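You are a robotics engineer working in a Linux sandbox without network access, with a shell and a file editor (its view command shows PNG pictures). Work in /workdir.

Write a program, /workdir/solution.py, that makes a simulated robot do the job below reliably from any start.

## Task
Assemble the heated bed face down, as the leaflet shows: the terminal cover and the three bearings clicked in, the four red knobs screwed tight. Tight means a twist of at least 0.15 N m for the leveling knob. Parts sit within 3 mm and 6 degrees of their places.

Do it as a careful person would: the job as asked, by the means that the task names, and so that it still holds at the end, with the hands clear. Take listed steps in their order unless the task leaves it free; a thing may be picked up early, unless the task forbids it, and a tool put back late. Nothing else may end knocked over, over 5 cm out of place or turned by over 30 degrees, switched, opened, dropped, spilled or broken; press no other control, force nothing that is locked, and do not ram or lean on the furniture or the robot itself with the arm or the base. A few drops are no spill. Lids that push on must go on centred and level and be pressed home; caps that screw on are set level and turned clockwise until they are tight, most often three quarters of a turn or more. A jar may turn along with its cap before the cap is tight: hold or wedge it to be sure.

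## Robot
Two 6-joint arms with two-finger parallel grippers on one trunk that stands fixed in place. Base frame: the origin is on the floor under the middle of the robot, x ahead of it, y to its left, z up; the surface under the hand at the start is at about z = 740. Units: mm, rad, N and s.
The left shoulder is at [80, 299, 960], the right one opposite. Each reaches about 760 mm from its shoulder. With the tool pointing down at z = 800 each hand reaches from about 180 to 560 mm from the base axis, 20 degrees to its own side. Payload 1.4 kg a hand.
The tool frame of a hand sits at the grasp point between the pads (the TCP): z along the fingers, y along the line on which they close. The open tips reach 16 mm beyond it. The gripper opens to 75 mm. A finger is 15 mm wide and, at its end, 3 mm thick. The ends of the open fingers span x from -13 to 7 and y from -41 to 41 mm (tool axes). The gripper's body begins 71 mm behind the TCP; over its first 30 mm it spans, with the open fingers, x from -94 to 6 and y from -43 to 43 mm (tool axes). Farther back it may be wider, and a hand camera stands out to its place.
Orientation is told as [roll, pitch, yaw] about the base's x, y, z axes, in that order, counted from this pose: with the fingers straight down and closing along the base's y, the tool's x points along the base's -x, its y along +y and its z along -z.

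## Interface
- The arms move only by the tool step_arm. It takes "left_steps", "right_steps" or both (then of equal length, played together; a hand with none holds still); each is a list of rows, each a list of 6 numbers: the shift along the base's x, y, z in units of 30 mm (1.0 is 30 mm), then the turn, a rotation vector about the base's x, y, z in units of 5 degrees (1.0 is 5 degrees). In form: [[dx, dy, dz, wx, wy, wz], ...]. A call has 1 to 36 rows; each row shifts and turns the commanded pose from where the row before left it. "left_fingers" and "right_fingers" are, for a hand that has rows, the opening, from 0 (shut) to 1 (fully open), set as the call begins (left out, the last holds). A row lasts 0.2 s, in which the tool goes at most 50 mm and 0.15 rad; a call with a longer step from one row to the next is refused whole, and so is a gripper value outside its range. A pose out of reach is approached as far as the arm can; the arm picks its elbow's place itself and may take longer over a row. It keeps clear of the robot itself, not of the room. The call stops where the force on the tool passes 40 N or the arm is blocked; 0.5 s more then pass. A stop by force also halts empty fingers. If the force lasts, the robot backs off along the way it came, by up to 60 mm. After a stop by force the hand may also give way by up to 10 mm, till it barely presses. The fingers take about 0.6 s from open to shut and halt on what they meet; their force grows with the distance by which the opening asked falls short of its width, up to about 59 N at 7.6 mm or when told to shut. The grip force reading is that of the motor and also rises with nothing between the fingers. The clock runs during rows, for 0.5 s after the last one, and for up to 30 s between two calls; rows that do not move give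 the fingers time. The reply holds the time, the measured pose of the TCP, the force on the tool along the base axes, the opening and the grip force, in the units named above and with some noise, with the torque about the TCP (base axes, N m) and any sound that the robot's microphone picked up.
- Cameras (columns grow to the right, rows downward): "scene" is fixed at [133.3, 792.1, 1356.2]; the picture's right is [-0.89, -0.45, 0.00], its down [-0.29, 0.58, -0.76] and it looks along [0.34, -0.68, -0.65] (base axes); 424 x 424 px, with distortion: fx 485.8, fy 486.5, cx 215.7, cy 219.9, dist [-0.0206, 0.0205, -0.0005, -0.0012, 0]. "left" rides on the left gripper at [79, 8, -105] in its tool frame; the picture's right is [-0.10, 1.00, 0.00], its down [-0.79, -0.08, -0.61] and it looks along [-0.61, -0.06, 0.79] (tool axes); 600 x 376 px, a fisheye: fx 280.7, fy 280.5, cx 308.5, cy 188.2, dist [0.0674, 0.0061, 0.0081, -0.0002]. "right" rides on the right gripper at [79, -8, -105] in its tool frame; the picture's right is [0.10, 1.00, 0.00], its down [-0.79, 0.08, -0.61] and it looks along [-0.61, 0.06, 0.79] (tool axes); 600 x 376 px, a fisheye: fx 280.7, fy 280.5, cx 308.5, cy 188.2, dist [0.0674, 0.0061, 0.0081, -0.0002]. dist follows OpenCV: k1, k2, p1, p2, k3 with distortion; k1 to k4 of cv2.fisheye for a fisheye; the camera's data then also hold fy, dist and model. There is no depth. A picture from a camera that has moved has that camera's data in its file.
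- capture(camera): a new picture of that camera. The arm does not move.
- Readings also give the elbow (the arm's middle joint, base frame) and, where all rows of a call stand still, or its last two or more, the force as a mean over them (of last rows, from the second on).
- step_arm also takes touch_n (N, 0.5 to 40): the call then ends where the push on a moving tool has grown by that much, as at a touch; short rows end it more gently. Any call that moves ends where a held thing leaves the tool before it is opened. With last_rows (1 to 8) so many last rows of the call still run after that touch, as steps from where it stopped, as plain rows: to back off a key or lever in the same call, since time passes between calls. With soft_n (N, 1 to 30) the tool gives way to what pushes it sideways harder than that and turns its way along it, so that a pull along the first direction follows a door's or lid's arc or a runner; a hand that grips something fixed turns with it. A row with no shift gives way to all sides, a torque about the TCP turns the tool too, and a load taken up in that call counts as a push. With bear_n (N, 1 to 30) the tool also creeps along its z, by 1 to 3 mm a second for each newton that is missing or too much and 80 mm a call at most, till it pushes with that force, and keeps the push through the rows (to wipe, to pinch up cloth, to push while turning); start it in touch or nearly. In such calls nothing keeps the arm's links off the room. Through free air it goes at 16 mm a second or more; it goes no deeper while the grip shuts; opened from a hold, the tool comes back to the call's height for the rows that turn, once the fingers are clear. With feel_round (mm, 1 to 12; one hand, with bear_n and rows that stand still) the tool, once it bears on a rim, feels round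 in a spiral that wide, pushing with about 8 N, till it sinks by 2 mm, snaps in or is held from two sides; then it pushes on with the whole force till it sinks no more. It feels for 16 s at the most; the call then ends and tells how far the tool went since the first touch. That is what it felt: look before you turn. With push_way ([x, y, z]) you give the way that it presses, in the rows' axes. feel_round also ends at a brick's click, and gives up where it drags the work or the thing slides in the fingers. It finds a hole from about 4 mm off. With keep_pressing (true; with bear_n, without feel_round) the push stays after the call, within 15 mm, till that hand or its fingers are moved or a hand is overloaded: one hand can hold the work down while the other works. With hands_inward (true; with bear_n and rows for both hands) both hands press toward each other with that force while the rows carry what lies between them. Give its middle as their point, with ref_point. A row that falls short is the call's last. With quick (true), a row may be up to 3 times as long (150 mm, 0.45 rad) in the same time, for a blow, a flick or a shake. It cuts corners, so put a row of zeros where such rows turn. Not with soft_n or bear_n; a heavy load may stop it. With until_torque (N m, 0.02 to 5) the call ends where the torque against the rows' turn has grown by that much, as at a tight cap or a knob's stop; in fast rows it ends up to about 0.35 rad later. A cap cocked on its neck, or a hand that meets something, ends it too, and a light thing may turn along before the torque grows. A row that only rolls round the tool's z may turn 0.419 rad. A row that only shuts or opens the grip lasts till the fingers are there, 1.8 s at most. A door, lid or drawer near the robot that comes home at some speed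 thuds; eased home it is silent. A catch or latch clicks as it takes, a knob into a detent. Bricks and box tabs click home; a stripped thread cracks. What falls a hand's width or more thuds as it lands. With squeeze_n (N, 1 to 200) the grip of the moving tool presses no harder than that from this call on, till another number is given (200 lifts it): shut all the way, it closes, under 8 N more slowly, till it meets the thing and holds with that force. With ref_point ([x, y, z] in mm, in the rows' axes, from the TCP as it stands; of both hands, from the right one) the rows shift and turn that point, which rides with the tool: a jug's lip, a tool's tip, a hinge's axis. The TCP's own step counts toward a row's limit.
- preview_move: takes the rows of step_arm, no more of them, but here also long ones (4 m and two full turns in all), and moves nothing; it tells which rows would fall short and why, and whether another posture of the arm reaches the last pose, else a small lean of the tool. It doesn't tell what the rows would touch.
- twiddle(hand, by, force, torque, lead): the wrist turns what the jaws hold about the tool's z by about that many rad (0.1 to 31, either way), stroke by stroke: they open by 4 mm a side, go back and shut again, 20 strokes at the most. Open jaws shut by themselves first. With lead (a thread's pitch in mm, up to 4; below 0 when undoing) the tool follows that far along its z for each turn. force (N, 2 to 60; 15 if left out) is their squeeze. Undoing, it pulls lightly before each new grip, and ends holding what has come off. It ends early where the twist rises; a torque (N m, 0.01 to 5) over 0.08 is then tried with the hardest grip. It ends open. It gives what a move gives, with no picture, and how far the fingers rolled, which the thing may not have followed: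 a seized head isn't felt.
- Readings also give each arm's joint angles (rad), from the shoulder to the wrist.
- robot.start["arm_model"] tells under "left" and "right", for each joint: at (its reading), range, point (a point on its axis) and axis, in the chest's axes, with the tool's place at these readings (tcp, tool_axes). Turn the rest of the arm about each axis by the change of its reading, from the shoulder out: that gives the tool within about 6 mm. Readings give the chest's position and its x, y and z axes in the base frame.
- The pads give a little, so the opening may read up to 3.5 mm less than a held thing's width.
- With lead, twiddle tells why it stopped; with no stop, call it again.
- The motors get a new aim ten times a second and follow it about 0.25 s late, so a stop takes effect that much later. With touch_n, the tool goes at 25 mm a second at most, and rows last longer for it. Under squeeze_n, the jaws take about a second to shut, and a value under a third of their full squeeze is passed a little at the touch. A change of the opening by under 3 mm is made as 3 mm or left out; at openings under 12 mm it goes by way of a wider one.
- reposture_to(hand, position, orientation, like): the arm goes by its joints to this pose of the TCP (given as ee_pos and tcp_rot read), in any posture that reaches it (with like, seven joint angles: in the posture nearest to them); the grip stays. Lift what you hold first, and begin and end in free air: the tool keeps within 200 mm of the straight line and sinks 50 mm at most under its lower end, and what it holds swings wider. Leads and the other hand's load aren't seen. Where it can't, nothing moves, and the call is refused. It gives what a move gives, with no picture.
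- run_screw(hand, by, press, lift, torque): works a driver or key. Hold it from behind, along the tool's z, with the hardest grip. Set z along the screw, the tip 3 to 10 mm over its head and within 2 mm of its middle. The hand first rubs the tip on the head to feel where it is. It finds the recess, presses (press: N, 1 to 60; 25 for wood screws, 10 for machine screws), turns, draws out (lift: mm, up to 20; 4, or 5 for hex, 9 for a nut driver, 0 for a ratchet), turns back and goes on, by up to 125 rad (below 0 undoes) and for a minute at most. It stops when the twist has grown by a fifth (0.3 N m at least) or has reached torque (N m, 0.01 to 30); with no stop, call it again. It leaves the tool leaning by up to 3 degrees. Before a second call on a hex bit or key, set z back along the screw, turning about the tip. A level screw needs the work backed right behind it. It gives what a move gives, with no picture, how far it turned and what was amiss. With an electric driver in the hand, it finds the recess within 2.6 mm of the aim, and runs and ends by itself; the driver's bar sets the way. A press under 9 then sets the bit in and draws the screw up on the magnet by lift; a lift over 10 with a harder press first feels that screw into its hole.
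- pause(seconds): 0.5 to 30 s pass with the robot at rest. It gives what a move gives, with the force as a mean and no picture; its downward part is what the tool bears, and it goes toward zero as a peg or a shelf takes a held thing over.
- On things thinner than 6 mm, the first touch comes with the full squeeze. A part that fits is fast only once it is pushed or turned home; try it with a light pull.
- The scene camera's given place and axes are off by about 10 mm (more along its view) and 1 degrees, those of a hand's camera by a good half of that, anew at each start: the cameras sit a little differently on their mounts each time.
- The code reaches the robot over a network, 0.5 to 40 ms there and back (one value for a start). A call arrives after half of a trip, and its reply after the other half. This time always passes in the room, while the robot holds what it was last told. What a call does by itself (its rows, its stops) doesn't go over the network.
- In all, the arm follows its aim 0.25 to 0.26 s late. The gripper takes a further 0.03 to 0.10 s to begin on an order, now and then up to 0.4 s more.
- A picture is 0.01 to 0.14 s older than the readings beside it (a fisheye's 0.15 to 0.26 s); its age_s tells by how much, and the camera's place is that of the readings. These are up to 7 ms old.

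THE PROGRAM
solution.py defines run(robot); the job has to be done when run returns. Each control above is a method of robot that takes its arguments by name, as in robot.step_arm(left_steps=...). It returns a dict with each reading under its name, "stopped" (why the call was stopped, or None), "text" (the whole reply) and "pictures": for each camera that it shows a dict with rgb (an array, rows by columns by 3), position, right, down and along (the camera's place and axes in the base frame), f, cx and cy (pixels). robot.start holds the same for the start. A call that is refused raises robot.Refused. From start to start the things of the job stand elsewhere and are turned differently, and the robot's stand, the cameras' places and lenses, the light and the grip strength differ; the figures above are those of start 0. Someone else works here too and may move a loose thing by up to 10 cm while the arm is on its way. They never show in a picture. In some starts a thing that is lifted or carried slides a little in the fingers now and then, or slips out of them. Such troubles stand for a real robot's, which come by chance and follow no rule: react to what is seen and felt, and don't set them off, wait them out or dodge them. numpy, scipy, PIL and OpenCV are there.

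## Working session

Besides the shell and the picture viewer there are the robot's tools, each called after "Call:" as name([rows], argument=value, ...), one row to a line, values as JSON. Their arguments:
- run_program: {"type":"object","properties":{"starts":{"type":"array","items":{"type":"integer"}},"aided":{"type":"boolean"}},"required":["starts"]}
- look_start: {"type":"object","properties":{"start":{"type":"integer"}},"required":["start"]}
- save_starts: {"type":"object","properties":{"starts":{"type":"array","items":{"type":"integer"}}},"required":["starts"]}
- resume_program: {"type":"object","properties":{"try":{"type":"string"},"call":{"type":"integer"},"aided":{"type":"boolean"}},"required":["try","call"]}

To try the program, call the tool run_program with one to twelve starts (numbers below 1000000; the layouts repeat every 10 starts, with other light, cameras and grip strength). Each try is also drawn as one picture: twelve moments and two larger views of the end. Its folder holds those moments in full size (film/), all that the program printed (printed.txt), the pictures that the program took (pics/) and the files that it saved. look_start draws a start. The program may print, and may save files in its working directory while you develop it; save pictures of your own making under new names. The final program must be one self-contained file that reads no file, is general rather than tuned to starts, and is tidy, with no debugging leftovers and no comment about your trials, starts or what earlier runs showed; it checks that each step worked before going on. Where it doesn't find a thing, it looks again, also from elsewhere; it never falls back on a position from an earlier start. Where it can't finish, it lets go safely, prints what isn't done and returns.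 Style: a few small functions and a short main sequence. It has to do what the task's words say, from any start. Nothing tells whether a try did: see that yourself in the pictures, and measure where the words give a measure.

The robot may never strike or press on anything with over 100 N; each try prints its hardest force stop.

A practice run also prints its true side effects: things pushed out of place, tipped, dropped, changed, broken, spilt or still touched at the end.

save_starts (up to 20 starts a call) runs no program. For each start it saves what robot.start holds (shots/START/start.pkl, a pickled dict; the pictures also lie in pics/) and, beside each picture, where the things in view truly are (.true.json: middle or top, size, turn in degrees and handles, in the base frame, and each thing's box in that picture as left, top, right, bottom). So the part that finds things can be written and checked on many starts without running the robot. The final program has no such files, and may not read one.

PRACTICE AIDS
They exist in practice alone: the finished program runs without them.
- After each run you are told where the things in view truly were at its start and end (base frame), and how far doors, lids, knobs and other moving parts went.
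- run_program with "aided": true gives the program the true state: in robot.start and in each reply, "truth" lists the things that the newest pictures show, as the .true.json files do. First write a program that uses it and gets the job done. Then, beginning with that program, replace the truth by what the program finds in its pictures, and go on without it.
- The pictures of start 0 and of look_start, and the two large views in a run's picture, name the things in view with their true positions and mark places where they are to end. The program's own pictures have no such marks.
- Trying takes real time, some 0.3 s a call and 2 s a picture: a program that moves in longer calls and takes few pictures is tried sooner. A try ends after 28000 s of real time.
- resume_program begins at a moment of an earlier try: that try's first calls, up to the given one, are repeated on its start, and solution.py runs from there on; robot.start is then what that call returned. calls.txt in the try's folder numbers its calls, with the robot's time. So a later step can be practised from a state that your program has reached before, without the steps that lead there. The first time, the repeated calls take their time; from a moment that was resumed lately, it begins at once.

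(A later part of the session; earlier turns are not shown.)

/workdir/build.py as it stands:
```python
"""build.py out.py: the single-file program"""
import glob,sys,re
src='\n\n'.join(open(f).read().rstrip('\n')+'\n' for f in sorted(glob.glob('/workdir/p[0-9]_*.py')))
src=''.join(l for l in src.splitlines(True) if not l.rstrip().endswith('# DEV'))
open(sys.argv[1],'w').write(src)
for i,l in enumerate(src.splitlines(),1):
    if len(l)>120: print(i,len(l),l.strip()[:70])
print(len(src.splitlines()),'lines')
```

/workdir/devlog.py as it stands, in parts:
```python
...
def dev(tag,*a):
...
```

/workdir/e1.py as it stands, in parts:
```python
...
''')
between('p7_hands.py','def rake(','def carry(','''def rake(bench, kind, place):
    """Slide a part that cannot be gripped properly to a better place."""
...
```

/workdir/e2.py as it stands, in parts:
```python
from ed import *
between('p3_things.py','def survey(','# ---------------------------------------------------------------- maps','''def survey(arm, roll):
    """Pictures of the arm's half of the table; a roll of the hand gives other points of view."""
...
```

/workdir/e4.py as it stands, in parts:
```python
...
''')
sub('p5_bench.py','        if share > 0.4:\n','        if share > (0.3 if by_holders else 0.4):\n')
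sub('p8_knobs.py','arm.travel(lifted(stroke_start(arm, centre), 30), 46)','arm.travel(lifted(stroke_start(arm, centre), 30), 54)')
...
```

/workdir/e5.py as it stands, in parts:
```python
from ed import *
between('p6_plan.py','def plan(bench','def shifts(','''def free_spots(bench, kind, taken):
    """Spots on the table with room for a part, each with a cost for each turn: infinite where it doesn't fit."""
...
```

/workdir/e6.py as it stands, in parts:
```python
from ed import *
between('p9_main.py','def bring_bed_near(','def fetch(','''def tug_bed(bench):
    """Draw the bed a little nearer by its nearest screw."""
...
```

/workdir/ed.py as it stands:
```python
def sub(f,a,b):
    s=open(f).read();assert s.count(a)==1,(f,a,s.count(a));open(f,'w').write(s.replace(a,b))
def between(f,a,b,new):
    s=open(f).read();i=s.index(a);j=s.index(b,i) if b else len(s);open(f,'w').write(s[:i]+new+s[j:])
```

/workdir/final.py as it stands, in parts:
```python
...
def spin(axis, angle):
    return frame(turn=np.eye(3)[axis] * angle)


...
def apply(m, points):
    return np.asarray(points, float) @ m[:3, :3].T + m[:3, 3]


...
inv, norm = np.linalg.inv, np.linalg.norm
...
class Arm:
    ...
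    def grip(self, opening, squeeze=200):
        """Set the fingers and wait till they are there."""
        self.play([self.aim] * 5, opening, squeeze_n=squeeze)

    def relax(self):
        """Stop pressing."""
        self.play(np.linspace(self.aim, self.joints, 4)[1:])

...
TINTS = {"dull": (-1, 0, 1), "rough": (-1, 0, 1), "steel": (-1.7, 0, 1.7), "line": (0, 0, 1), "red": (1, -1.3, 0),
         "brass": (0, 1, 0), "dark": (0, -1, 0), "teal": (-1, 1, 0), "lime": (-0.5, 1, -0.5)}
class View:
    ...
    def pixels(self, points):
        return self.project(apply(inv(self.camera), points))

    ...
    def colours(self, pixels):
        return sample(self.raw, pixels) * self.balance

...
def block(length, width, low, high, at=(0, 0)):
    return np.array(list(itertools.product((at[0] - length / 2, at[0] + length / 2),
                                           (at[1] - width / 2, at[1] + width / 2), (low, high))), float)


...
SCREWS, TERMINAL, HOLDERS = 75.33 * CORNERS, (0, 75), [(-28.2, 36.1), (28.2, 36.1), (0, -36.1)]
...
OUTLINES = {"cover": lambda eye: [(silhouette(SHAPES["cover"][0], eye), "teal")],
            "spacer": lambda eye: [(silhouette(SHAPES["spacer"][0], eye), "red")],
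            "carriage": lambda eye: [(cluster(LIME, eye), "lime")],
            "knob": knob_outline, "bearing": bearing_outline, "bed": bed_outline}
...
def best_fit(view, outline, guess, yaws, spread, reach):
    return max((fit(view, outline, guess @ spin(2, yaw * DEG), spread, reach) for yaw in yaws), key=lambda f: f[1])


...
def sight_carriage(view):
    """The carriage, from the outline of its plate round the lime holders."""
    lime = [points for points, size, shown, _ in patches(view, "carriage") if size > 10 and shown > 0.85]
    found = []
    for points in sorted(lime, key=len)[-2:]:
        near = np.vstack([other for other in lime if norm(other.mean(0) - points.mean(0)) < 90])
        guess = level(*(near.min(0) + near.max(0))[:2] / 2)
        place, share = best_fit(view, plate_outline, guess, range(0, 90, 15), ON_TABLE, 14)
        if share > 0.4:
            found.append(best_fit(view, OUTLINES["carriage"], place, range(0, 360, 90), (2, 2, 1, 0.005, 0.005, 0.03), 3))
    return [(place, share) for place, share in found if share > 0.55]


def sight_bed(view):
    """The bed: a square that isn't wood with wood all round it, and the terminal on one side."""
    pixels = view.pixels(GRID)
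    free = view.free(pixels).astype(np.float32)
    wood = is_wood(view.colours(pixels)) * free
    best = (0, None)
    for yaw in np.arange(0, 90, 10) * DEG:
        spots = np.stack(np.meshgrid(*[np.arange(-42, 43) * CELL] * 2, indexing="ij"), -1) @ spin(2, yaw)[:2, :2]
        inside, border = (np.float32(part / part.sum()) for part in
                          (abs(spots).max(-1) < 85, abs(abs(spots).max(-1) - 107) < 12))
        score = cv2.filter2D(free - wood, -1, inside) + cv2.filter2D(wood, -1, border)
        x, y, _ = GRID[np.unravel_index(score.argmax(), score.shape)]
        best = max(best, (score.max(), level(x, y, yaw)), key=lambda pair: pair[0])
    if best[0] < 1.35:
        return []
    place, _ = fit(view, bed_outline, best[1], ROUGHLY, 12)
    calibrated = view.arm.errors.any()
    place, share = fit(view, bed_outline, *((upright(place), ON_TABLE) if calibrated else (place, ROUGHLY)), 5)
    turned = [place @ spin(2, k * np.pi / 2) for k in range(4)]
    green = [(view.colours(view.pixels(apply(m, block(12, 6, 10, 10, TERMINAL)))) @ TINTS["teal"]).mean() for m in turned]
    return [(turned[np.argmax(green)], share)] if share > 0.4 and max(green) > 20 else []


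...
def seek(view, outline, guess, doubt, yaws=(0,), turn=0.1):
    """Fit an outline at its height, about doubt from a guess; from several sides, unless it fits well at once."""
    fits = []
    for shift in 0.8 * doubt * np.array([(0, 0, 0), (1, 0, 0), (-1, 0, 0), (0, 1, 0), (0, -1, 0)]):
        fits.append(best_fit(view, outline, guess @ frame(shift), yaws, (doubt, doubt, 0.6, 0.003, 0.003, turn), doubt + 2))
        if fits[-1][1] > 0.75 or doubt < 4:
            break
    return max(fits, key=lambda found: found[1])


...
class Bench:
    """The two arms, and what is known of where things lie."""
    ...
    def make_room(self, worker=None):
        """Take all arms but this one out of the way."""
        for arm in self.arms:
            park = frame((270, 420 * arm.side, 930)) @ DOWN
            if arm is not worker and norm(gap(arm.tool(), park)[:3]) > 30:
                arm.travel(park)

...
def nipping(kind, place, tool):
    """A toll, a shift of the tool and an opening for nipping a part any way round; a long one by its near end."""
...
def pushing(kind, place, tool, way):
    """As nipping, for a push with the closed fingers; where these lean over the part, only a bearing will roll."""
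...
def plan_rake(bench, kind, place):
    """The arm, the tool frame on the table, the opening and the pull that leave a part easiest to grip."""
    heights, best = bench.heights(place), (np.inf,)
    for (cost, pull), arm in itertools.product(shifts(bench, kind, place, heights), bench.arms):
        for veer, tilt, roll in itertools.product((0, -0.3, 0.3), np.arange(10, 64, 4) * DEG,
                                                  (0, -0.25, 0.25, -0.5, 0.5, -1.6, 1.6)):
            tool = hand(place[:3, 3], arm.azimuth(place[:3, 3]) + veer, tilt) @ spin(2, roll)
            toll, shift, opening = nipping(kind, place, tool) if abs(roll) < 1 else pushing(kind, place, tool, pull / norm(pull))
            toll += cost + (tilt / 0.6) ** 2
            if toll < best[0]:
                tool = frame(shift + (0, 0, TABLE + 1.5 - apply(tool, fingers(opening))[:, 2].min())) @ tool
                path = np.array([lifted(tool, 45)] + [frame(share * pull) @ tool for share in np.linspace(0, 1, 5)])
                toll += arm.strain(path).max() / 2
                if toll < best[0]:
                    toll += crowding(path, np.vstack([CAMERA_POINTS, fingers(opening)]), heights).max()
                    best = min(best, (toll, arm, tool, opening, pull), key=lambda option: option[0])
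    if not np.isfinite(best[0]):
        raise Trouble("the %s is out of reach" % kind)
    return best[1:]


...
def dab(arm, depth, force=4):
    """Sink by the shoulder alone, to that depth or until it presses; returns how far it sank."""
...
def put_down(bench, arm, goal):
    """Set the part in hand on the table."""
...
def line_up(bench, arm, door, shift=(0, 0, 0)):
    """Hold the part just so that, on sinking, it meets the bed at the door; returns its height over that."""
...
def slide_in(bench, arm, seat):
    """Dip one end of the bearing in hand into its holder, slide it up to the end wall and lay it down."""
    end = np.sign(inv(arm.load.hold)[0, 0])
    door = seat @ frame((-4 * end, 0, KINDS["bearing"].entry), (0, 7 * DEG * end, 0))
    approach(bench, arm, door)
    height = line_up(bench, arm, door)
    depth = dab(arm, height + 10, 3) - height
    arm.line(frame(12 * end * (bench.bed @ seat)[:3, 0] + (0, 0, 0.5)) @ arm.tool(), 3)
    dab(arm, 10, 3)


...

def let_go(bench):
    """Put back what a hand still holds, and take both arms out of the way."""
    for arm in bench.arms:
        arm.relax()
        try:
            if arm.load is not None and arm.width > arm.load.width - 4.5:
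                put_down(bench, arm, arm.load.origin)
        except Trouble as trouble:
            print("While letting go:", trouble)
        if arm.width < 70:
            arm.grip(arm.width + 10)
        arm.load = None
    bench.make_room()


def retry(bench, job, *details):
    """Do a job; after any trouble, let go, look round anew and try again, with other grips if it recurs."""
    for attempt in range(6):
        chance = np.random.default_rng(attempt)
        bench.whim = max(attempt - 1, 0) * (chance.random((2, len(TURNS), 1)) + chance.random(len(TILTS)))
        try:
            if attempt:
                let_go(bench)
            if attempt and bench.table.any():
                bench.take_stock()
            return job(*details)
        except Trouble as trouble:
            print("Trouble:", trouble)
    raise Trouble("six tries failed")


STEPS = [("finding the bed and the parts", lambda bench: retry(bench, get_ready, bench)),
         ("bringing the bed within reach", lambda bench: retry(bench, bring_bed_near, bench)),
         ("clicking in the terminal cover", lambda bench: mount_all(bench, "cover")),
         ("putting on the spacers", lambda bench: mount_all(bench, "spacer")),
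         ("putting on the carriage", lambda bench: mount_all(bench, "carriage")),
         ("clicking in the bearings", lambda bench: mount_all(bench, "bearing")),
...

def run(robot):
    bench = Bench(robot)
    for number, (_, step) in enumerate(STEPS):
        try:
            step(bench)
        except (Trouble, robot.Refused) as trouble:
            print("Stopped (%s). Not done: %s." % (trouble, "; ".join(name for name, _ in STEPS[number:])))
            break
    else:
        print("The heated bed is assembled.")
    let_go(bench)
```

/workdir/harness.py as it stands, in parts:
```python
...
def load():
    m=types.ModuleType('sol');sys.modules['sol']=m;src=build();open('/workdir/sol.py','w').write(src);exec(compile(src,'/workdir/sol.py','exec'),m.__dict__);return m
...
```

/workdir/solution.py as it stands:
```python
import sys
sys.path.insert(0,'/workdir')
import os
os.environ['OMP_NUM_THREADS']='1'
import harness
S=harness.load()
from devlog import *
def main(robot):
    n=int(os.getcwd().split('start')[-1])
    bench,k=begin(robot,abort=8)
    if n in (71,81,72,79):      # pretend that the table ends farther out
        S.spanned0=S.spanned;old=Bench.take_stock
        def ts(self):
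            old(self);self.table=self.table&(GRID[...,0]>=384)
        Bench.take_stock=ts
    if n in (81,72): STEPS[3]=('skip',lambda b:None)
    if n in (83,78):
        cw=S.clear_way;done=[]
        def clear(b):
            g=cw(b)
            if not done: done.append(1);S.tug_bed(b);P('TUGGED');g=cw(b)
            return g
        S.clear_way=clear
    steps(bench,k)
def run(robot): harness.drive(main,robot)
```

```bash
cd /workdir && for f in $(grep -l Traceback runs/05[4-8]_start*/o.txt); do tail -1 $f | cut -c1-150; done; python - <<'E'
from ed import *
sub('p3_things.py','''            found.append(best_fit(view, OUTLINES["carriage"], place, range(0, 360, 90), (2, 2, 1, 0.005, 0.005, 0.03), 3))
''','''            spread = (2, 2, 1, 0.005, 0.005, 0.03)
            found.append(best_fit(view, OUTLINES["carriage"], place, range(0, 360, 90), spread, 3))
''')
sub('p3_things.py','''    turned = [place @ spin(2, k * np.pi / 2) for k in range(4)]
    green = [(view.colours(view.pixels(apply(m, block(12, 6, 10, 10, TERMINAL)))) @ TINTS["teal"]).mean() for m in turned]
''','''    turned, terminal = [place @ spin(2, k * np.pi / 2) for k in range(4)], block(12, 6, 10, 10, TERMINAL)
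    green = [(view.colours(view.pixels(apply(m, terminal))) @ TINTS["teal"]).mean() for m in turned]
''')
sub('p5_bench.py','''    fits = []
''','''    fits, spread = [], (doubt, doubt, 0.6, 0.003, 0.003, turn)
''')
sub('p5_bench.py','''yaws, (doubt, doubt, 0.6, 0.003, 0.003, turn), doubt + 2))''','''yaws, spread, doubt + 2))''')
sub('p6_plan.py','''            toll, shift, opening = nipping(kind, place, tool) if abs(roll) < 1 else pushing(kind, place, tool, pull / norm(pull))
''','''            toll, shift, opening = (nipping(kind, place, tool) if abs(roll) < 1
                                    else pushing(kind, place, tool, pull / norm(pull)))
''')
sub('p7_hands.py','''    height = line_up(bench, arm, door)
    depth = dab(arm, height + 10, 3) - height
    dev("dab", arm, 0, 0, depth)  # DEV
''','''    dab(arm, line_up(bench, arm, door) + 10, 3)
    dev("dab", arm, 0, 0, 0)  # DEV
''')
between('p9_main.py','def let_go','def retry','''def let_go(bench):
    """Put back what a hand still holds, and take both arms out of the way."""
    for arm in bench.arms:
        arm.relax()
        try:
            if arm.load is not None and arm.width > arm.load.width - 4.5:
                put_down(bench, arm, arm.load.origin)
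        except Trouble as trouble:
            print("While letting go:", trouble)
        if arm.width < 70:
            arm.grip(arm.width + 10)
        arm.load = None
    bench.make_room()


''')
between('p9_main.py','def run(robot)',None,'''def run(robot):
    bench = Bench(robot)
    for number, (_, step) in enumerate(STEPS):
        try:
            step(bench)
        except (Trouble, robot.Refused) as trouble:
            print("Stopped (%s). Not done: %s." % (trouble, "; ".join(name for name, _ in STEPS[number:])))
            break
    else:
        print("The heated bed is assembled.")
    try:
        let_go(bench)
    except (Trouble, robot.Refused) as trouble:
        print("The hands could not be taken clear:", trouble)
''')
E
python build.py final.py; python syn.py 0 4 | tail -5 | cut -c1-200; cat syn.py | head -30
```

```text
SystemExit: abort
SystemExit: abort
SystemExit: abort
SystemExit: abort
SystemExit: abort
SystemExit: abort
1633 lines
0 ok | [513. -73.] 13 -> [426.   0.] BED1 co sp sp sp N:sp sp> sp ca be be be> be kn kn kn kn> kn 5s
1 ok | [550. -54.] -98 -> [426.   0.] kn> sp> BED4 co> co sp sp sp sp> sp ca be be be kn kn kn kn 2s
2 ok | [472.  67.] 94 -> [426.   0.] be> BED0 co sp sp sp sp ca be be be kn kn kn kn 1s
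3 ok | [448.  64.] -107 -> [426.   0.] BED1 co sp sp sp sp ca be be be kn kn kn kn 1s
"""planning-level test on synthetic layouts: python syn.py first last"""
import os;os.environ['OMP_NUM_THREADS']='1'
import harness,sys,pickle,glob,time
S=harness.load()
from sol import *
cv2.setNumThreads(1)
S.dev=lambda *a:None
STATES=sorted(glob.glob('/workdir/runs/057_*/step1.pkl'))
def layout(seed):
    g=np.random.default_rng(seed);b=pickle.load(open(STATES[seed%len(STATES)],'rb'))[0];b.whim=0;b.mounted=[];b.loose=[]
    x0=g.uniform(250,365);yaw=lambda:(g.integers(4)*90+g.uniform(-21,21))*DEG
    b.bed=level(min(x0+g.uniform(170,245),595),g.uniform(-80,100),yaw())
    while True:
        c=(g.choice([505,555,605]),g.choice([160,210,260,310]));rest=(abs(GRID[...,0]-c[0])<56)&(abs(GRID[...,1]-c[1])<28)
        if distance_from(relief([('bed',b.bed)])>0)[rest].min()>20 and c[0]>x0+160: break
    b.clutter=rest|((GRID[...,0]>x0+430)&(abs(GRID[...,1])<170))
    for kind in ['carriage']+['knob']*4+['cover']+['bearing']*3+['spacer']*4:
        room=distance_from((relief(b.things())>0)|b.clutter)
        for k in range(9999):
            if kind=='carriage': p=level(g.uniform(x0+150,x0+290),g.uniform(-380,-140),yaw())
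            elif kind=='knob': p=level(g.uniform(x0+42,x0+330),g.uniform(-545,45),g.uniform(0,6.3))
            else: p=level(g.uniform(x0+45,725),g.uniform(-100,510),g.uniform(0,6.3))
            if room[spanned(corners_of(kind,p))].min()>(12 if kind=='carriage' else 20) and np.hypot(p[0,3]-60,300-abs(p[1,3]))<(705 if kind!='carriage' else 600): break
        b.loose.append((kind,p))
    b.table=spanned(np.vstack([corners_of(*t) for t in b.things()]));b.x0=x0
    b.take_stock=lambda:None;b.make_room=lambda a=None:None
    return b
LOG=[]
def pick(b,m):
    b.loose=[p for p in b.loose if p[1] is not m.place];m.arm.load=Load(m.kind,inv(m.grip),m.width,m.place);LOG.append(m.kind[:2]);return m.goal
```

```bash
cd /workdir && cp solution.py dev_058.py && cp final.py solution.py && mkdir -p old/r059 && cp p?_*.py final.py old/r059/ && python -c "import solution; print(len(solution.STEPS))" && grep -c "dev(" solution.py
```

```text
9
0
```

Call:
run_program(starts=[100,101,102,103,104,105,106,107,108,109,110,111])

```text
start 100: the program ran to its end; ended at 2060 s after 1190 calls; force stops 0; side effects: none; picture: runs/059_start100/film.png
truly, at the start (base frame, mm): heated bed middle [470.0, 100.0, 763.0], turned -90.0 degrees; silicone spacer middle [638.0, 140.0, 749.0], turned -167.0 degrees; silicone spacer middle [310.0, 474.0, 749.0], turned 56.0 degrees; silicone spacer middle [471.0, 228.0, 749.0], turned -121.0 degrees; silicone spacer middle [309.0, 434.0, 749.0], turned 115.0 degrees; bed carriage middle [441.0, -232.0, 752.0], turned -83.0 degrees; terminal cover middle [523.0, 428.0, 747.0], turned 69.0 degrees; linear bearing middle [402.0, 329.0, 747.0], turned -77.0 degrees; linear bearing middle [315.0, 232.0, 747.0], turned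 -21.0 degrees; linear bearing middle [602.0, 303.0, 747.0], turned -72.0 degrees; leveling knob middle [331.0, 20.0, 746.0], turned 42.0 degrees; leveling knob middle [534.0, -90.0, 746.0], turned 155.0 degrees; leveling knob middle [459.0, -67.0, 746.0], turned 168.0 degrees; leveling knob middle [296.0, -202.0, 746.0], turned -168.0 degrees; bearing rest middle [505.0, 310.0, 748.0], turned -90.0 degrees
truly, at the end (base frame, mm): heated bed middle [407.0, -1.0, 763.0], turned -92.0 degrees; silicone spacer middle [484.0, 72.0, 753.0], turned -169.0 degrees; silicone spacer middle [329.0, -72.0, 753.0], turned -36.0 degrees; silicone spacer middle [479.0, -78.0, 753.0], turned -162.0 degrees; silicone spacer middle [334.0, 77.0, 753.0], turned 42.0 degrees; bed carriage middle [406.0, 0.0, 774.0], turned -92.0 degrees; terminal cover middle [482.0, -3.0, 751.0], turned 88.0 degrees; linear bearing middle [371.0, 1.0, 775.0], turned -92.0 degrees; linear bearing middle [441.0, -29.0, 775.0], turned -92.0 degrees; linear bearing middle [443.0, 27.0, 775.0], turned -92.0 degrees; leveling knob middle [479.0, -78.0, 771.0], turned -11.0 degrees; leveling knob middle [329.0, -73.0, 771.0], turned 139.0 degrees; leveling knob middle [485.0, 71.0, 771.0], turned 153.0 degrees; leveling knob middle [335.0, 77.0, 771.0], turned 179.0 degrees; bearing rest middle [505.0, 310.0, 748.0], turned -90.0 degrees
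The heated bed is assembled.

start 101: the program ran to its end; ended at 2202 s after 1284 calls; force stops 0; side effects: none; picture: runs/059_start101/film.png
truly, at the start (base frame, mm): heated bed middle [540.0, -9.0, 763.0], turned 77.0 degrees; silicone spacer middle [607.0, 400.0, 749.0], turned -14.0 degrees; silicone spacer middle [358.0, -14.0, 749.0], turned 17.0 degrees; silicone spacer middle [600.0, 344.0, 749.0], turned 135.0 degrees; silicone spacer middle [573.0, 306.0, 749.0], turned 19.0 degrees; bed carriage middle [579.0, -224.0, 752.0], turned -90.0 degrees; terminal cover middle [395.0, 58.0, 747.0], turned 84.0 degrees; linear bearing middle [374.0, 162.0, 747.0], turned -106.0 degrees; linear bearing middle [445.0, 144.0, 747.0], turned -135.0 degrees; linear bearing middle [369.0, 236.0, 747.0], turned -62.0 degrees; leveling knob middle [345.0, -361.0, 746.0], turned -176.0 degrees; leveling knob middle [601.0, -388.0, 746.0], turned 51.0 degrees; leveling knob middle [409.0, -329.0, 746.0], turned 164.0 degrees; leveling knob middle [419.0, -441.0, 746.0], turned -25.0 degrees; bearing rest middle [555.0, 210.0, 748.0], turned -90.0 degrees
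truly, at the end (base frame, mm): heated bed middle [434.0, 5.0, 763.0], turned 94.0 degrees; silicone spacer middle [504.0, 84.0, 753.0], turned -47.0 degrees; silicone spacer middle [363.0, -75.0, 753.0], turned 19.0 degrees; silicone spacer middle [354.0, 75.0, 753.0], turned 103.0 degrees; silicone spacer middle [513.0, -64.0, 753.0], turned -20.0 degrees; bed carriage middle [434.0, 6.0, 774.0], turned 94.0 degrees; terminal cover middle [359.0, 0.0, 751.0], turned 95.0 degrees; linear bearing middle [396.0, 32.0, 775.0], turned -86.0 degrees; linear bearing middle [469.0, 9.0, 775.0], turned 94.0 degrees; linear bearing middle [399.0, -24.0, 775.0], turned -86.0 degrees; leveling knob middle [354.0, 75.0, 771.0], turned -140.0 degrees; leveling knob middle [364.0, -74.0, 771.0], turned 66.0 degrees; leveling knob middle [514.0, -65.0, 771.0], turned 171.0 degrees; leveling knob middle [504.0, 85.0, 771.0], turned 19.0 degrees; bearing rest middle [555.0, 210.0, 748.0], turned -90.0 degrees
Trouble: the knob is not where it should be
The heated bed is assembled.

start 102: the program ran to its end; ended at 2325 s after 1335 calls; force stops 0; side effects: none; picture: runs/059_start102/film.png
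truly, at the start (base frame, mm): heated bed middle [491.0, -29.0, 763.0], turned 98.0 degrees; silicone spacer middle [372.0, 509.0, 749.0], turned -85.0 degrees; silicone spacer middle [299.0, 209.0, 749.0], turned -88.0 degrees; silicone spacer middle [359.0, 83.0, 749.0], turned -148.0 degrees; silicone spacer middle [307.0, 264.0, 749.0], turned -77.0 degrees; bed carriage middle [529.0, -297.0, 752.0], turned 86.0 degrees; terminal cover middle [707.0, 310.0, 747.0], turned -122.0 degrees; linear bearing middle [442.0, 404.0, 747.0], turned -148.0 degrees; linear bearing middle [396.0, 146.0, 747.0], turned 75.0 degrees; linear bearing middle [563.0, 153.0, 747.0], turned -155.0 degrees; leveling knob middle [352.0, -35.0, 746.0], turned 91.0 degrees; leveling knob middle [421.0, -466.0, 746.0], turned -44.0 degrees; leveling knob middle [332.0, -407.0, 746.0], turned -25.0 degrees; leveling knob middle [371.0, -304.0, 746.0], turned -35.0 degrees; bearing rest middle [505.0, 260.0, 748.0], turned -90.0 degrees
truly, at the end (base frame, mm): heated bed middle [437.0, -5.0, 763.0], turned 88.0 degrees; silicone spacer middle [359.0, -77.0, 753.0], turned -162.0 degrees; silicone spacer middle [515.0, 68.0, 753.0], turned -76.0 degrees; silicone spacer middle [509.0, -83.0, 753.0], turned -173.0 degrees; silicone spacer middle [365.0, 74.0, 753.0], turned -112.0 degrees; bed carriage middle [437.0, -5.0, 774.0], turned 88.0 degrees; terminal cover middle [362.0, -2.0, 751.0], turned -92.0 degrees; linear bearing middle [400.0, -31.0, 775.0], turned 88.0 degrees; linear bearing middle [402.0, 25.0, 775.0], turned 88.0 degrees; linear bearing middle [473.0, -6.0, 775.0], turned 88.0 degrees; leveling knob middle [515.0, 67.0, 771.0], turned 95.0 degrees; leveling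 knob middle [509.0, -82.0, 771.0], turned -19.0 degrees; leveling knob middle [360.0, -77.0, 771.0], turned 2.0 degrees; leveling knob middle [365.0, 73.0, 771.0], turned -11.0 degrees; bearing rest middle [505.0, 260.0, 748.0], turned -90.0 degrees
Trouble: the left arm fell short of a pose
The heated bed is assembled.

start 103: the program ran to its end; ended at 2453 s after 1425 calls; force stops 0; side effects: none; picture: runs/059_start103/film.png
truly, at the start (base frame, mm): heated bed middle [572.0, -37.0, 763.0], turned -82.0 degrees; silicone spacer middle [421.0, 130.0, 749.0], turned -67.0 degrees; silicone spacer middle [467.0, 146.0, 749.0], turned -139.0 degrees; silicone spacer middle [414.0, 12.0, 749.0], turned 19.0 degrees; silicone spacer middle [432.0, -44.0, 749.0], turned -24.0 degrees; bed carriage middle [579.0, -269.0, 752.0], turned 77.0 degrees; terminal cover middle [421.0, -97.0, 747.0], turned -122.0 degrees; linear bearing middle [722.0, 110.0, 747.0], turned -3.0 degrees; linear bearing middle [536.0, 235.0, 747.0], turned 32.0 degrees; linear bearing middle [699.0, -14.0, 747.0], turned 98.0 degrees; leveling knob middle [574.0, -452.0, 746.0], turned -16.0 degrees; leveling knob middle [473.0, -416.0, 746.0], turned 126.0 degrees; leveling knob middle [493.0, -496.0, 746.0], turned -53.0 degrees; leveling knob middle [424.0, -329.0, 746.0], turned 91.0 degrees; bearing rest middle [605.0, 160.0, 748.0], turned -90.0 degrees
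truly, at the end (base frame, mm): heated bed middle [433.0, 1.0, 763.0], turned -92.0 degrees; silicone spacer middle [360.0, 80.0, 753.0], turned -85.0 degrees; silicone spacer middle [510.0, 74.0, 753.0], turned -138.0 degrees; silicone spacer middle [504.0, -77.0, 753.0], turned 5.0 degrees; silicone spacer middle [355.0, -72.0, 753.0], turned -39.0 degrees; bed carriage middle [432.0, 2.0, 774.0], turned -92.0 degrees; terminal cover middle [508.0, -1.0, 751.0], turned -92.0 degrees; linear bearing middle [467.0, -28.0, 775.0], turned 88.0 degrees; linear bearing middle [396.0, 3.0, 775.0], turned -92.0 degrees; linear bearing middle [469.0, 28.0, 775.0], turned -92.0 degrees; leveling knob middle [510.0, 74.0, 771.0], turned 16.0 degrees; leveling knob middle [355.0, -71.0, 771.0], turned 147.0 degrees; leveling knob middle [505.0, -76.0, 771.0], turned -26.0 degrees; leveling knob middle [360.0, 79.0, 771.0], turned 120.0 degrees
Trouble: the bearing is not where it should be
The heated bed is assembled.

start 104: the program ran to its end; ended at 2424 s after 1408 calls; force stops 0; side effects: none; picture: runs/059_start104/film.png
truly, at the start (base frame, mm): heated bed middle [545.0, -29.0, 763.0], turned -90.0 degrees; silicone spacer middle [411.0, 218.0, 749.0], turned 41.0 degrees; silicone spacer middle [463.0, 98.0, 749.0], turned 13.0 degrees; silicone spacer middle [493.0, 144.0, 749.0], turned -36.0 degrees; silicone spacer middle [425.0, 179.0, 749.0], turned 24.0 degrees; bed carriage middle [546.0, -289.0, 752.0], turned -111.0 degrees; terminal cover middle [372.0, 282.0, 747.0], turned -175.0 degrees; linear bearing middle [436.0, 325.0, 747.0], turned 43.0 degrees; linear bearing middle [652.0, 112.0, 747.0], turned -121.0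 degrees; linear bearing middle [675.0, -65.0, 747.0], turned -78.0 degrees; leveling knob middle [379.0, -347.0, 746.0], turned -132.0 degrees; leveling knob middle [381.0, -275.0, 746.0], turned -170.0 degrees; leveling knob middle [392.0, -66.0, 746.0], turned 36.0 degrees; leveling knob middle [390.0, -141.0, 746.0], turned 136.0 degrees; bearing rest middle [555.0, 210.0, 748.0], turned -90.0 degrees
truly, at the end (base frame, mm): heated bed middle [433.0, 3.0, 763.0], turned -92.0 degrees; silicone spacer middle [360.0, 80.0, 753.0], turned 23.0 degrees; silicone spacer middle [505.0, -75.0, 753.0], turned -19.0 degrees; silicone spacer middle [355.0, -69.0, 753.0], turned -67.0 degrees; silicone spacer middle [510.0, 75.0, 753.0], turned 27.0 degrees; bed carriage middle [432.0, 3.0, 774.0], turned -92.0 degrees; terminal cover middle [508.0, 0.0, 751.0], turned -93.0 degrees; linear bearing middle [397.0, 4.0, 775.0], turned -92.0 degrees; linear bearing middle [468.0, -26.0, 775.0], turned 88.0 degrees; linear bearing middle [469.0, 30.0, 775.0], turned -92.0 degrees; leveling knob middle [356.0, -70.0, 771.0], turned -122.0 degrees; leveling knob middle [505.0, -75.0, 771.0], turned -168.0 degrees; leveling knob middle [360.0, 80.0, 771.0], turned 32.0 degrees; leveling knob middle [510.0, 75.0, 771.0], turned 140.0 degrees; bearing rest middle [555.0, 210.0, 748.0], turned -90.0 degrees
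Trouble: the carriage is not where it should be
The heated bed is assembled.

start 105: the program ran to its end; ended at 2228 s after 1262 calls; force stops 0; side effects: none; picture: runs/059_start105/film.png
truly, at the start (base frame, mm): heated bed middle [487.0, 27.0, 763.0], turned -87.0 degrees; silicone spacer middle [634.0, 118.0, 749.0], turned -51.0 degrees; silicone spacer middle [568.0, 281.0, 749.0], turned 52.0 degrees; silicone spacer middle [481.0, 307.0, 749.0], turned -106.0 degrees; silicone spacer middle [648.0, 284.0, 749.0], turned 2.0 degrees; bed carriage middle [556.0, -353.0, 752.0], turned 92.0 degrees; terminal cover middle [427.0, 198.0, 747.0], turned -153.0 degrees; linear bearing middle [412.0, 311.0, 747.0], turned 4.0 degrees; linear bearing middle [675.0, -41.0, 747.0], turned -145.0 degrees; linear bearing middle [521.0, 352.0, 747.0], turned -25.0 degrees; leveling knob middle [359.0, -392.0, 746.0], turned 80.0 degrees; leveling knob middle [424.0, -507.0, 746.0], turned 31.0 degrees; leveling knob middle [547.0, -120.0, 746.0], turned -63.0 degrees; leveling knob middle [366.0, -302.0, 746.0], turned -163.0 degrees; bearing rest middle [555.0, 210.0, 748.0], turned -90.0 degrees
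truly, at the end (base frame, mm): heated bed middle [423.0, -6.0, 763.0], turned -90.0 degrees; silicone spacer middle [348.0, 69.0, 753.0], turned -64.0 degrees; silicone spacer middle [499.0, -80.0, 753.0], turned 3.0 degrees; silicone spacer middle [350.0, -81.0, 753.0], turned -159.0 degrees; silicone spacer middle [498.0, 71.0, 753.0], turned 13.0 degrees; bed carriage middle [423.0, -5.0, 774.0], turned -90.0 degrees; terminal cover middle [498.0, -5.0, 751.0], turned -90.0 degrees; linear bearing middle [387.0, -5.0, 775.0], turned -90.0 degrees; linear bearing middle [459.0, 23.0, 775.0], turned 90.0 degrees; linear bearing middle [459.0, -33.0, 775.0], turned -90.0 degrees; leveling knob middle [499.0, -80.0, 771.0], turned 93.0 degrees; leveling knob middle [348.0, 68.0, 771.0], turned 74.0 degrees; leveling knob middle [349.0, -82.0, 771.0], turned -60.0 degrees; leveling knob middle [498.0, 70.0, 771.0], turned -146.0 degrees; bearing rest middle [555.0, 210.0, 748.0], turned -90.0 degrees
Trouble: the spacer is not where it should be
The heated bed is assembled.

start 106: the program ran to its end; ended at 2242 s after 1268 calls; force stops 0; side effects: none; picture: runs/059_start106/film.png
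truly, at the start (base frame, mm): heated bed middle [470.0, 50.0, 763.0], turned -90.0 degrees; silicone spacer middle [641.0, 74.0, 749.0], turned -131.0 degrees; silicone spacer middle [665.0, 220.0, 749.0], turned -114.0 degrees; silicone spacer middle [309.0, 322.0, 749.0], turned 127.0 degrees; silicone spacer middle [436.0, 326.0, 749.0], turned 76.0 degrees; bed carriage middle [538.0, -144.0, 752.0], turned 2.0 degrees; terminal cover middle [312.0, 162.0, 747.0], turned -20.0 degrees; linear bearing middle [628.0, 156.0, 747.0], turned -142.0 degrees; linear bearing middle [379.0, 214.0, 747.0], turned 7.0 degrees; linear bearing middle [513.0, 404.0, 747.0], turned -2.0 degrees; leveling knob middle [312.0, 7.0, 746.0], turned -138.0 degrees; leveling knob middle [319.0, -106.0, 746.0], turned -41.0 degrees; leveling knob middle [401.0, -214.0, 746.0], turned 31.0 degrees; leveling knob middle [544.0, -339.0, 746.0], turned 66.0 degrees; bearing rest middle [505.0, 260.0, 748.0], turned -90.0 degrees
truly, at the end (base frame, mm): heated bed middle [427.0, 43.0, 763.0], turned -88.0 degrees; silicone spacer middle [499.0, 120.0, 753.0], turned -130.0 degrees; silicone spacer middle [351.0, 117.0, 753.0], turned -140.0 degrees; silicone spacer middle [354.0, -33.0, 753.0], turned 68.0 degrees; silicone spacer middle [504.0, -29.0, 753.0], turned 28.0 degrees; bed carriage middle [427.0, 43.0, 774.0], turned -88.0 degrees; terminal cover middle [502.0, 45.0, 751.0], turned 91.0 degrees; linear bearing middle [462.0, 72.0, 775.0], turned -88.0 degrees; linear bearing middle [391.0, 42.0, 775.0], turned -88.0 degrees; linear bearing middle [463.0, 16.0, 775.0], turned -88.0 degrees; leveling knob middle [350.0, 116.0, 771.0], turned -173.0 degrees; leveling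 knob middle [500.0, 120.0, 771.0], turned -40.0 degrees; leveling knob middle [504.0, -30.0, 771.0], turned 16.0 degrees; leveling knob middle [354.0, -34.0, 771.0], turned 91.0 degrees; bearing rest middle [505.0, 260.0, 748.0], turned -90.0 degrees
Trouble: the knob is not where it should be
Trouble: stopped in row 22 (left hand): the held thing left the tool; the commanded pose is now the measured one
The heated bed is assembled.

start 107: the program ran to its end; ended at 2119 s after 1203 calls; force stops 0; side effects: none; picture: runs/059_start107/film.png
truly, at the start (base frame, mm): heated bed middle [443.0, -16.0, 763.0], turned 178.0 degrees; silicone spacer middle [437.0, 234.0, 749.0], turned -150.0 degrees; silicone spacer middle [500.0, 264.0, 749.0], turned 34.0 degrees; silicone spacer middle [388.0, 221.0, 749.0], turned -48.0 degrees; silicone spacer middle [366.0, 275.0, 749.0], turned 81.0 degrees; bed carriage middle [458.0, -311.0, 752.0], turned 93.0 degrees; terminal cover middle [376.0, 132.0, 747.0], turned 19.0 degrees; linear bearing middle [585.0, 59.0, 747.0], turned 95.0 degrees; linear bearing middle [629.0, 125.0, 747.0], turned -100.0 degrees; linear bearing middle [637.0, 214.0, 747.0], turned -89.0 degrees; leveling knob middle [579.0, -35.0, 746.0], turned -91.0 degrees; leveling knob middle [292.0, -70.0, 746.0], turned -11.0 degrees; leveling knob middle [326.0, -226.0, 746.0], turned 143.0 degrees; leveling knob middle [368.0, -481.0, 746.0], turned -21.0 degrees; bearing rest middle [505.0, 160.0, 748.0], turned -90.0 degrees
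truly, at the end (base frame, mm): heated bed middle [425.0, -12.0, 763.0], turned 176.0 degrees; silicone spacer middle [494.0, -92.0, 753.0], turned -178.0 degrees; silicone spacer middle [356.0, 69.0, 753.0], turned 1.0 degrees; silicone spacer middle [505.0, 58.0, 753.0], turned -76.0 degrees; silicone spacer middle [344.0, -80.0, 753.0], turned 28.0 degrees; bed carriage middle [424.0, -12.0, 774.0], turned 176.0 degrees; terminal cover middle [419.0, -87.0, 751.0], turned -5.0 degrees; linear bearing middle [394.0, -46.0, 775.0], turned -4.0 degrees; linear bearing middle [449.0, -50.0, 775.0], turned -4.0 degrees; linear bearing middle [427.0, 24.0, 775.0], turned -4.0 degrees; leveling knob middle [345.0, -81.0, 771.0], turned -106.0 degrees; leveling knob middle [506.0, 57.0, 771.0], turned -4.0 degrees; leveling knob middle [494.0, -93.0, 771.0], turned 124.0 degrees; leveling knob middle [356.0, 68.0, 771.0], turned 26.0 degrees; bearing rest middle [505.0, 160.0, 748.0], turned -90.0 degrees
Trouble: stopped in row 5 (right hand): the held thing left the tool; the commanded pose is now the measured one
Trouble: the bearing is not where it should be
The heated bed is assembled.

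start 108: the program ran to its end; ended at 2162 s after 1263 calls; force stops 0; side effects: none; picture: runs/059_start108/film.png
truly, at the start (base frame, mm): heated bed middle [568.0, -71.0, 763.0], turned 18.0 degrees; silicone spacer middle [414.0, -269.0, 749.0], turned -28.0 degrees; silicone spacer middle [399.0, 18.0, 749.0], turned -81.0 degrees; silicone spacer middle [666.0, 153.0, 749.0], turned -147.0 degrees; silicone spacer middle [556.0, 262.0, 749.0], turned -85.0 degrees; bed carriage middle [574.0, -303.0, 752.0], turned 96.0 degrees; terminal cover middle [423.0, 248.0, 747.0], turned 98.0 degrees; linear bearing middle [416.0, 125.0, 747.0], turned -31.0 degrees; linear bearing middle [527.0, 311.0, 747.0], turned 128.0 degrees; linear bearing middle [668.0, 92.0, 747.0], turned -110.0 degrees; leveling knob middle [402.0, -211.0, 746.0], turned 20.0 degrees; leveling knob middle [390.0, -323.0, 746.0], turned 11.0 degrees; leveling knob middle [432.0, -537.0, 746.0], turned 6.0 degrees; leveling knob middle [372.0, -392.0, 746.0], turned 129.0 degrees; bearing rest middle [555.0, 160.0, 748.0], turned -90.0 degrees
truly, at the end (base frame, mm): heated bed middle [435.0, -5.0, 763.0], turned -3.0 degrees; silicone spacer middle [355.0, -77.0, 753.0], turned 9.0 degrees; silicone spacer middle [506.0, -83.0, 753.0], turned -119.0 degrees; silicone spacer middle [513.0, 67.0, 753.0], turned -165.0 degrees; silicone spacer middle [363.0, 74.0, 753.0], turned -115.0 degrees; bed carriage middle [434.0, -4.0, 774.0], turned -3.0 degrees; terminal cover middle [438.0, 70.0, 751.0], turned -1.0 degrees; linear bearing middle [432.0, -40.0, 775.0], turned -3.0 degrees; linear bearing middle [408.0, 33.0, 775.0], turned 177.0 degrees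; linear bearing middle [464.0, 30.0, 775.0], turned -3.0 degrees; leveling knob middle [513.0, 66.0, 771.0], turned 13.0 degrees; leveling knob middle [356.0, -76.0, 771.0], turned 28.0 degrees; leveling knob middle [506.0, -84.0, 771.0], turned 32.0 degrees; leveling knob middle [363.0, 74.0, 771.0], turned 172.0 degrees; bearing rest middle [555.0, 160.0, 748.0], turned -90.0 degrees
The heated bed is assembled.

start 109: the program ran to its end; ended at 2096 s after 1169 calls; force stops 0; side effects: none; picture: runs/059_start109/film.png
truly, at the start (base frame, mm): heated bed middle [489.0, -45.0, 763.0], turned 101.0 degrees; silicone spacer middle [541.0, 341.0, 749.0], turned -161.0 degrees; silicone spacer middle [298.0, -14.0, 749.0], turned -160.0 degrees; silicone spacer middle [406.0, 257.0, 749.0], turned 162.0 degrees; silicone spacer middle [448.0, 284.0, 749.0], turned 43.0 degrees; bed carriage middle [508.0, -361.0, 752.0], turned 7.0 degrees; terminal cover middle [453.0, 240.0, 747.0], turned 81.0 degrees; linear bearing middle [330.0, 158.0, 747.0], turned -127.0 degrees; linear bearing middle [591.0, 153.0, 747.0], turned -68.0 degrees; linear bearing middle [409.0, 110.0, 747.0], turned -60.0 degrees; leveling knob middle [320.0, 44.0, 746.0], turned -151.0 degrees; leveling knob middle [388.0, -220.0, 746.0], turned -5.0 degrees; leveling knob middle [304.0, -124.0, 746.0], turned 59.0 degrees; leveling knob middle [452.0, -541.0, 746.0], turned 22.0 degrees; bearing rest middle [505.0, 160.0, 748.0], turned -90.0 degrees
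truly, at the end (base frame, mm): heated bed middle [432.0, -6.0, 763.0], turned 87.0 degrees; silicone spacer middle [361.0, 73.0, 753.0], turned 156.0 degrees; silicone spacer middle [503.0, -84.0, 753.0], turned -169.0 degrees; silicone spacer middle [510.0, 67.0, 753.0], turned 126.0 degrees; silicone spacer middle [354.0, -76.0, 753.0], turned -4.0 degrees; bed carriage middle [432.0, -6.0, 774.0], turned 87.0 degrees; terminal cover middle [357.0, -2.0, 751.0], turned 88.0 degrees; linear bearing middle [468.0, -8.0, 775.0], turned -93.0 degrees; linear bearing middle [397.0, 24.0, 775.0], turned -93.0 degrees; linear bearing middle [394.0, -32.0, 775.0], turned -93.0 degrees; leveling knob middle [504.0, -84.0, 771.0], turned 164.0 degrees; leveling knob middle [354.0, -77.0, 771.0], turned -16.0 degrees; leveling knob middle [510.0, 66.0, 771.0], turned 59.0 degrees; leveling knob middle [361.0, 73.0, 771.0], turned 78.0 degrees; bearing rest middle [505.0, 160.0, 748.0], turned -90.0 degrees
The heated bed is assembled.

start 110: the program ran to its end; ended at 2145 s after 1239 calls; force stops 0; side effects: none; picture: runs/059_start110/film.png
truly, at the start (base frame, mm): heated bed middle [470.0, 100.0, 763.0], turned -90.0 degrees; silicone spacer middle [638.0, 140.0, 749.0], turned -167.0 degrees; silicone spacer middle [310.0, 474.0, 749.0], turned 56.0 degrees; silicone spacer middle [471.0, 228.0, 749.0], turned -121.0 degrees; silicone spacer middle [309.0, 434.0, 749.0], turned 115.0 degrees; bed carriage middle [441.0, -232.0, 752.0], turned -83.0 degrees; terminal cover middle [523.0, 428.0, 747.0], turned 69.0 degrees; linear bearing middle [402.0, 329.0, 747.0], turned -77.0 degrees; linear bearing middle [315.0, 232.0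, 747.0], turned -21.0 degrees; linear bearing middle [602.0, 303.0, 747.0], turned -72.0 degrees; leveling knob middle [331.0, 20.0, 746.0], turned 42.0 degrees; leveling knob middle [534.0, -90.0, 746.0], turned 155.0 degrees; leveling knob middle [459.0, -67.0, 746.0], turned 168.0 degrees; leveling knob middle [296.0, -202.0, 746.0], turned -168.0 degrees; bearing rest middle [505.0, 310.0, 748.0], turned -90.0 degrees
truly, at the end (base frame, mm): heated bed middle [403.0, -3.0, 763.0], turned -92.0 degrees; silicone spacer middle [480.0, 69.0, 753.0], turned 170.0 degrees; silicone spacer middle [330.0, 75.0, 753.0], turned -30.0 degrees; silicone spacer middle [325.0, -75.0, 753.0], turned -167.0 degrees; silicone spacer middle [475.0, -81.0, 753.0], turned 22.0 degrees; bed carriage middle [403.0, -3.0, 774.0], turned -92.0 degrees; terminal cover middle [478.0, -6.0, 751.0], turned 88.0 degrees; linear bearing middle [367.0, -1.0, 775.0], turned -92.0 degrees; linear bearing middle [438.0, -32.0, 775.0], turned -92.0 degrees; linear bearing middle [440.0, 24.0, 775.0], turned -92.0 degrees; leveling knob middle [330.0, 74.0, 771.0], turned 78.0 degrees; leveling knob middle [325.0, -76.0, 771.0], turned 150.0 degrees; leveling knob middle [480.0, 69.0, 771.0], turned 179.0 degrees; leveling knob middle [475.0, -81.0, 771.0], turned 169.0 degrees; bearing rest middle [505.0, 310.0, 748.0], turned -90.0 degrees
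The heated bed is assembled.

start 111: the program ran to its end; ended at 2060 s after 1169 calls; force stops 0; side effects: none; picture: runs/059_start111/film.png
truly, at the start (base frame, mm): heated bed middle [540.0, -9.0, 763.0], turned 77.0 degrees; silicone spacer middle [607.0, 400.0, 749.0], turned -14.0 degrees; silicone spacer middle [358.0, -14.0, 749.0], turned 17.0 degrees; silicone spacer middle [600.0, 344.0, 749.0], turned 135.0 degrees; silicone spacer middle [573.0, 306.0, 749.0], turned 19.0 degrees; bed carriage middle [579.0, -224.0, 752.0], turned -90.0 degrees; terminal cover middle [395.0, 58.0, 747.0], turned 84.0 degrees; linear bearing middle [374.0, 162.0, 747.0], turned -106.0 degrees; linear bearing middle [445.0, 144.0, 747.0], turned -135.0 degrees; linear bearing middle [369.0, 236.0, 747.0], turned -62.0 degrees; leveling knob middle [345.0, -361.0, 746.0], turned -176.0 degrees; leveling knob middle [601.0, -388.0, 746.0], turned 51.0 degrees; leveling knob middle [409.0, -329.0, 746.0], turned 164.0 degrees; leveling knob middle [419.0, -441.0, 746.0], turned -25.0 degrees; bearing rest middle [555.0, 210.0, 748.0], turned -90.0 degrees
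truly, at the end (base frame, mm): heated bed middle [437.0, 6.0, 763.0], turned 92.0 degrees; silicone spacer middle [509.0, 84.0, 753.0], turned -51.0 degrees; silicone spacer middle [365.0, -72.0, 753.0], turned 6.0 degrees; silicone spacer middle [515.0, -66.0, 753.0], turned 89.0 degrees; silicone spacer middle [359.0, 79.0, 753.0], turned -22.0 degrees; bed carriage middle [436.0, 7.0, 774.0], turned 92.0 degrees; terminal cover middle [362.0, 3.0, 751.0], turned 92.0 degrees; linear bearing middle [399.0, 33.0, 775.0], turned -87.0 degrees; linear bearing middle [472.0, 8.0, 775.0], turned 92.0 degrees; linear bearing middle [402.0, -23.0, 775.0], turned -88.0 degrees; leveling knob middle [515.0, -66.0, 771.0], turned -163.0 degrees; leveling knob middle [509.0, 84.0, 771.0], turned 81.0 degrees; leveling knob middle [365.0, -72.0, 771.0], turned 170.0 degrees; leveling knob middle [359.0, 78.0, 771.0], turned 19.0 degrees; bearing rest middle [555.0, 210.0, 748.0], turned -90.0 degrees
The heated bed is assembled.
```

View /workdir/runs/059_start106/film.png

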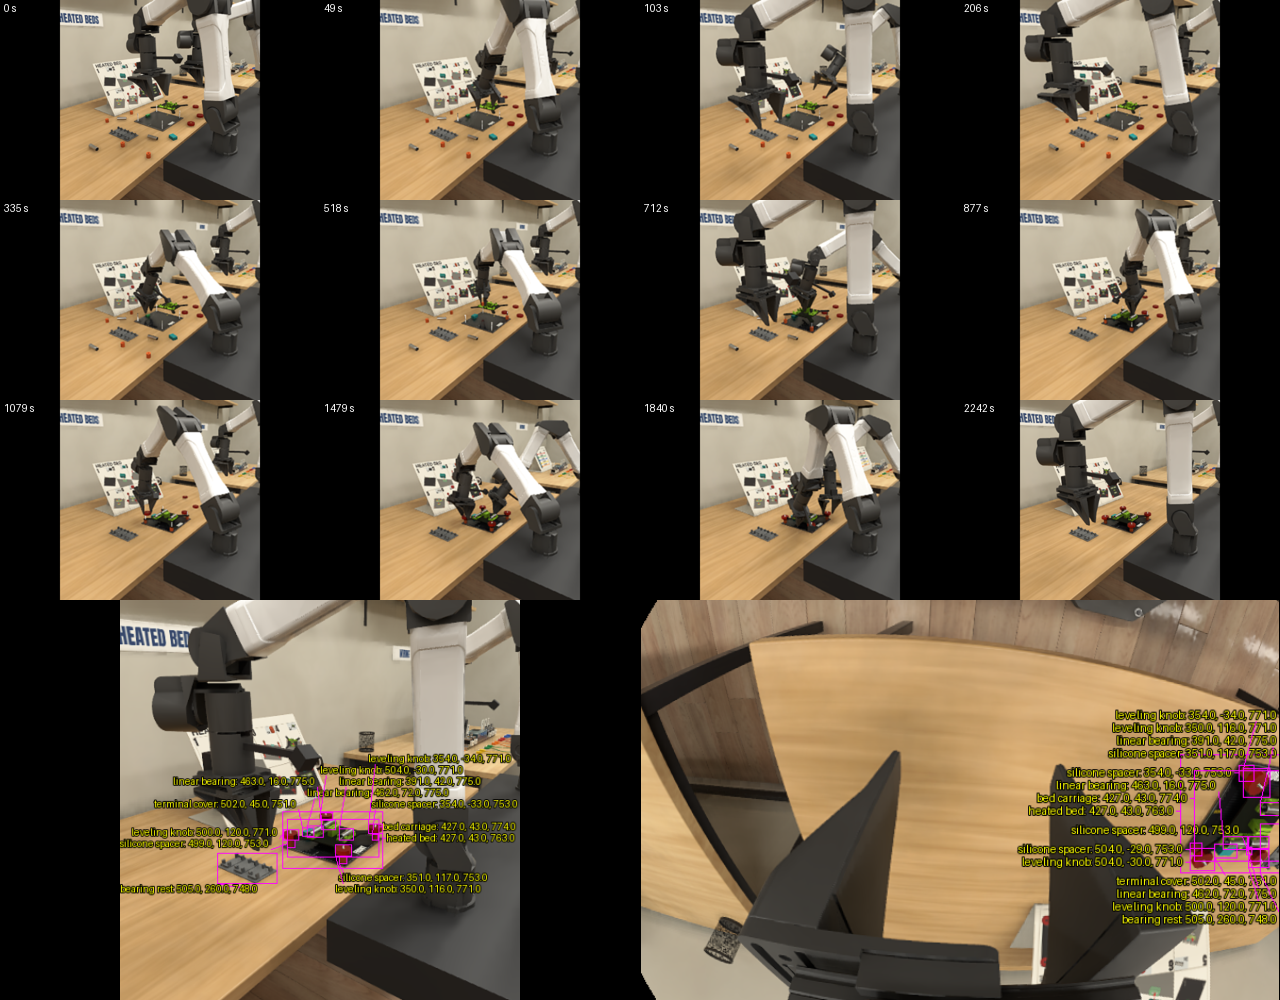

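```bash
cd /workdir && ls runs/059_start106 && cat runs/059_start106/printed.txt && grep -v "step_arm$\|capture$\|reposture_to$" runs/059_start106/calls.txt | head -5; head -3 runs/059_start106/calls.txt; ls runs/059_start106/pics | wc -l; for s in 106 107; do python - <<E
import re
L=[l.split() for l in open('runs/059_start$s/calls.txt') if l[0].isdigit()]
print($s,[(a[0],a[1]) for a,b in zip(L,L[1:]) if a[-1]=='reposture_to' and b[-1]=='reposture_to'][:60])
E
done
```

```text
calls.txt
film
film.png
pics
printed.txt
solution.py
Trouble: the knob is not where it should be
Trouble: stopped in row 22 (left hand): the held thing left the tool; the commanded pose is now the measured one
The heated bed is assembled.
1 4.2 s step_arm
2 6.9 s step_arm
3 6.9 s capture
494
106 [('110', '194.5'), ('143', '252.8'), ('189', '332.1'), ('206', '358.8'), ('269', '437.2'), ('301', '479.3'), ('354', '543.0'), ('394', '594.1'), ('426', '637.2'), ('470', '694.4'), ('525', '764.3'), ('576', '830.1'), ('623', '889.8'), ('657', '935.3'), ('669', '952.6'), ('705', '1015.2'), ('748', '1068.6'), ('793', '1119.8'), ('830', '1165.2'), ('863', '1203.7'), ('990', '1485.9'), ('1066', '1709.7'), ('1164', '1973.8'), ('1248', '2208.0')]
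107 [('110', '190.0'), ('131', '221.0'), ('177', '278.0'), ('213', '322.0'), ('255', '372.6'), ('282', '407.0'), ('314', '447.6'), ('326', '461.0'), ('361', '522.0'), ('393', '569.1'), ('414', '603.6'), ('464', '669.5'), ('487', '705.6'), ('521', '757.7'), ('565', '814.0'), ('585', '843.1'), ('624', '893.5'), ('683', '962.8'), ('716', '1003.5'), ('804', '1099.7'), ('921', '1365.7'), ('1005', '1596.0'), ('1104', '1858.4'), ('1183', '2085.7')]
```

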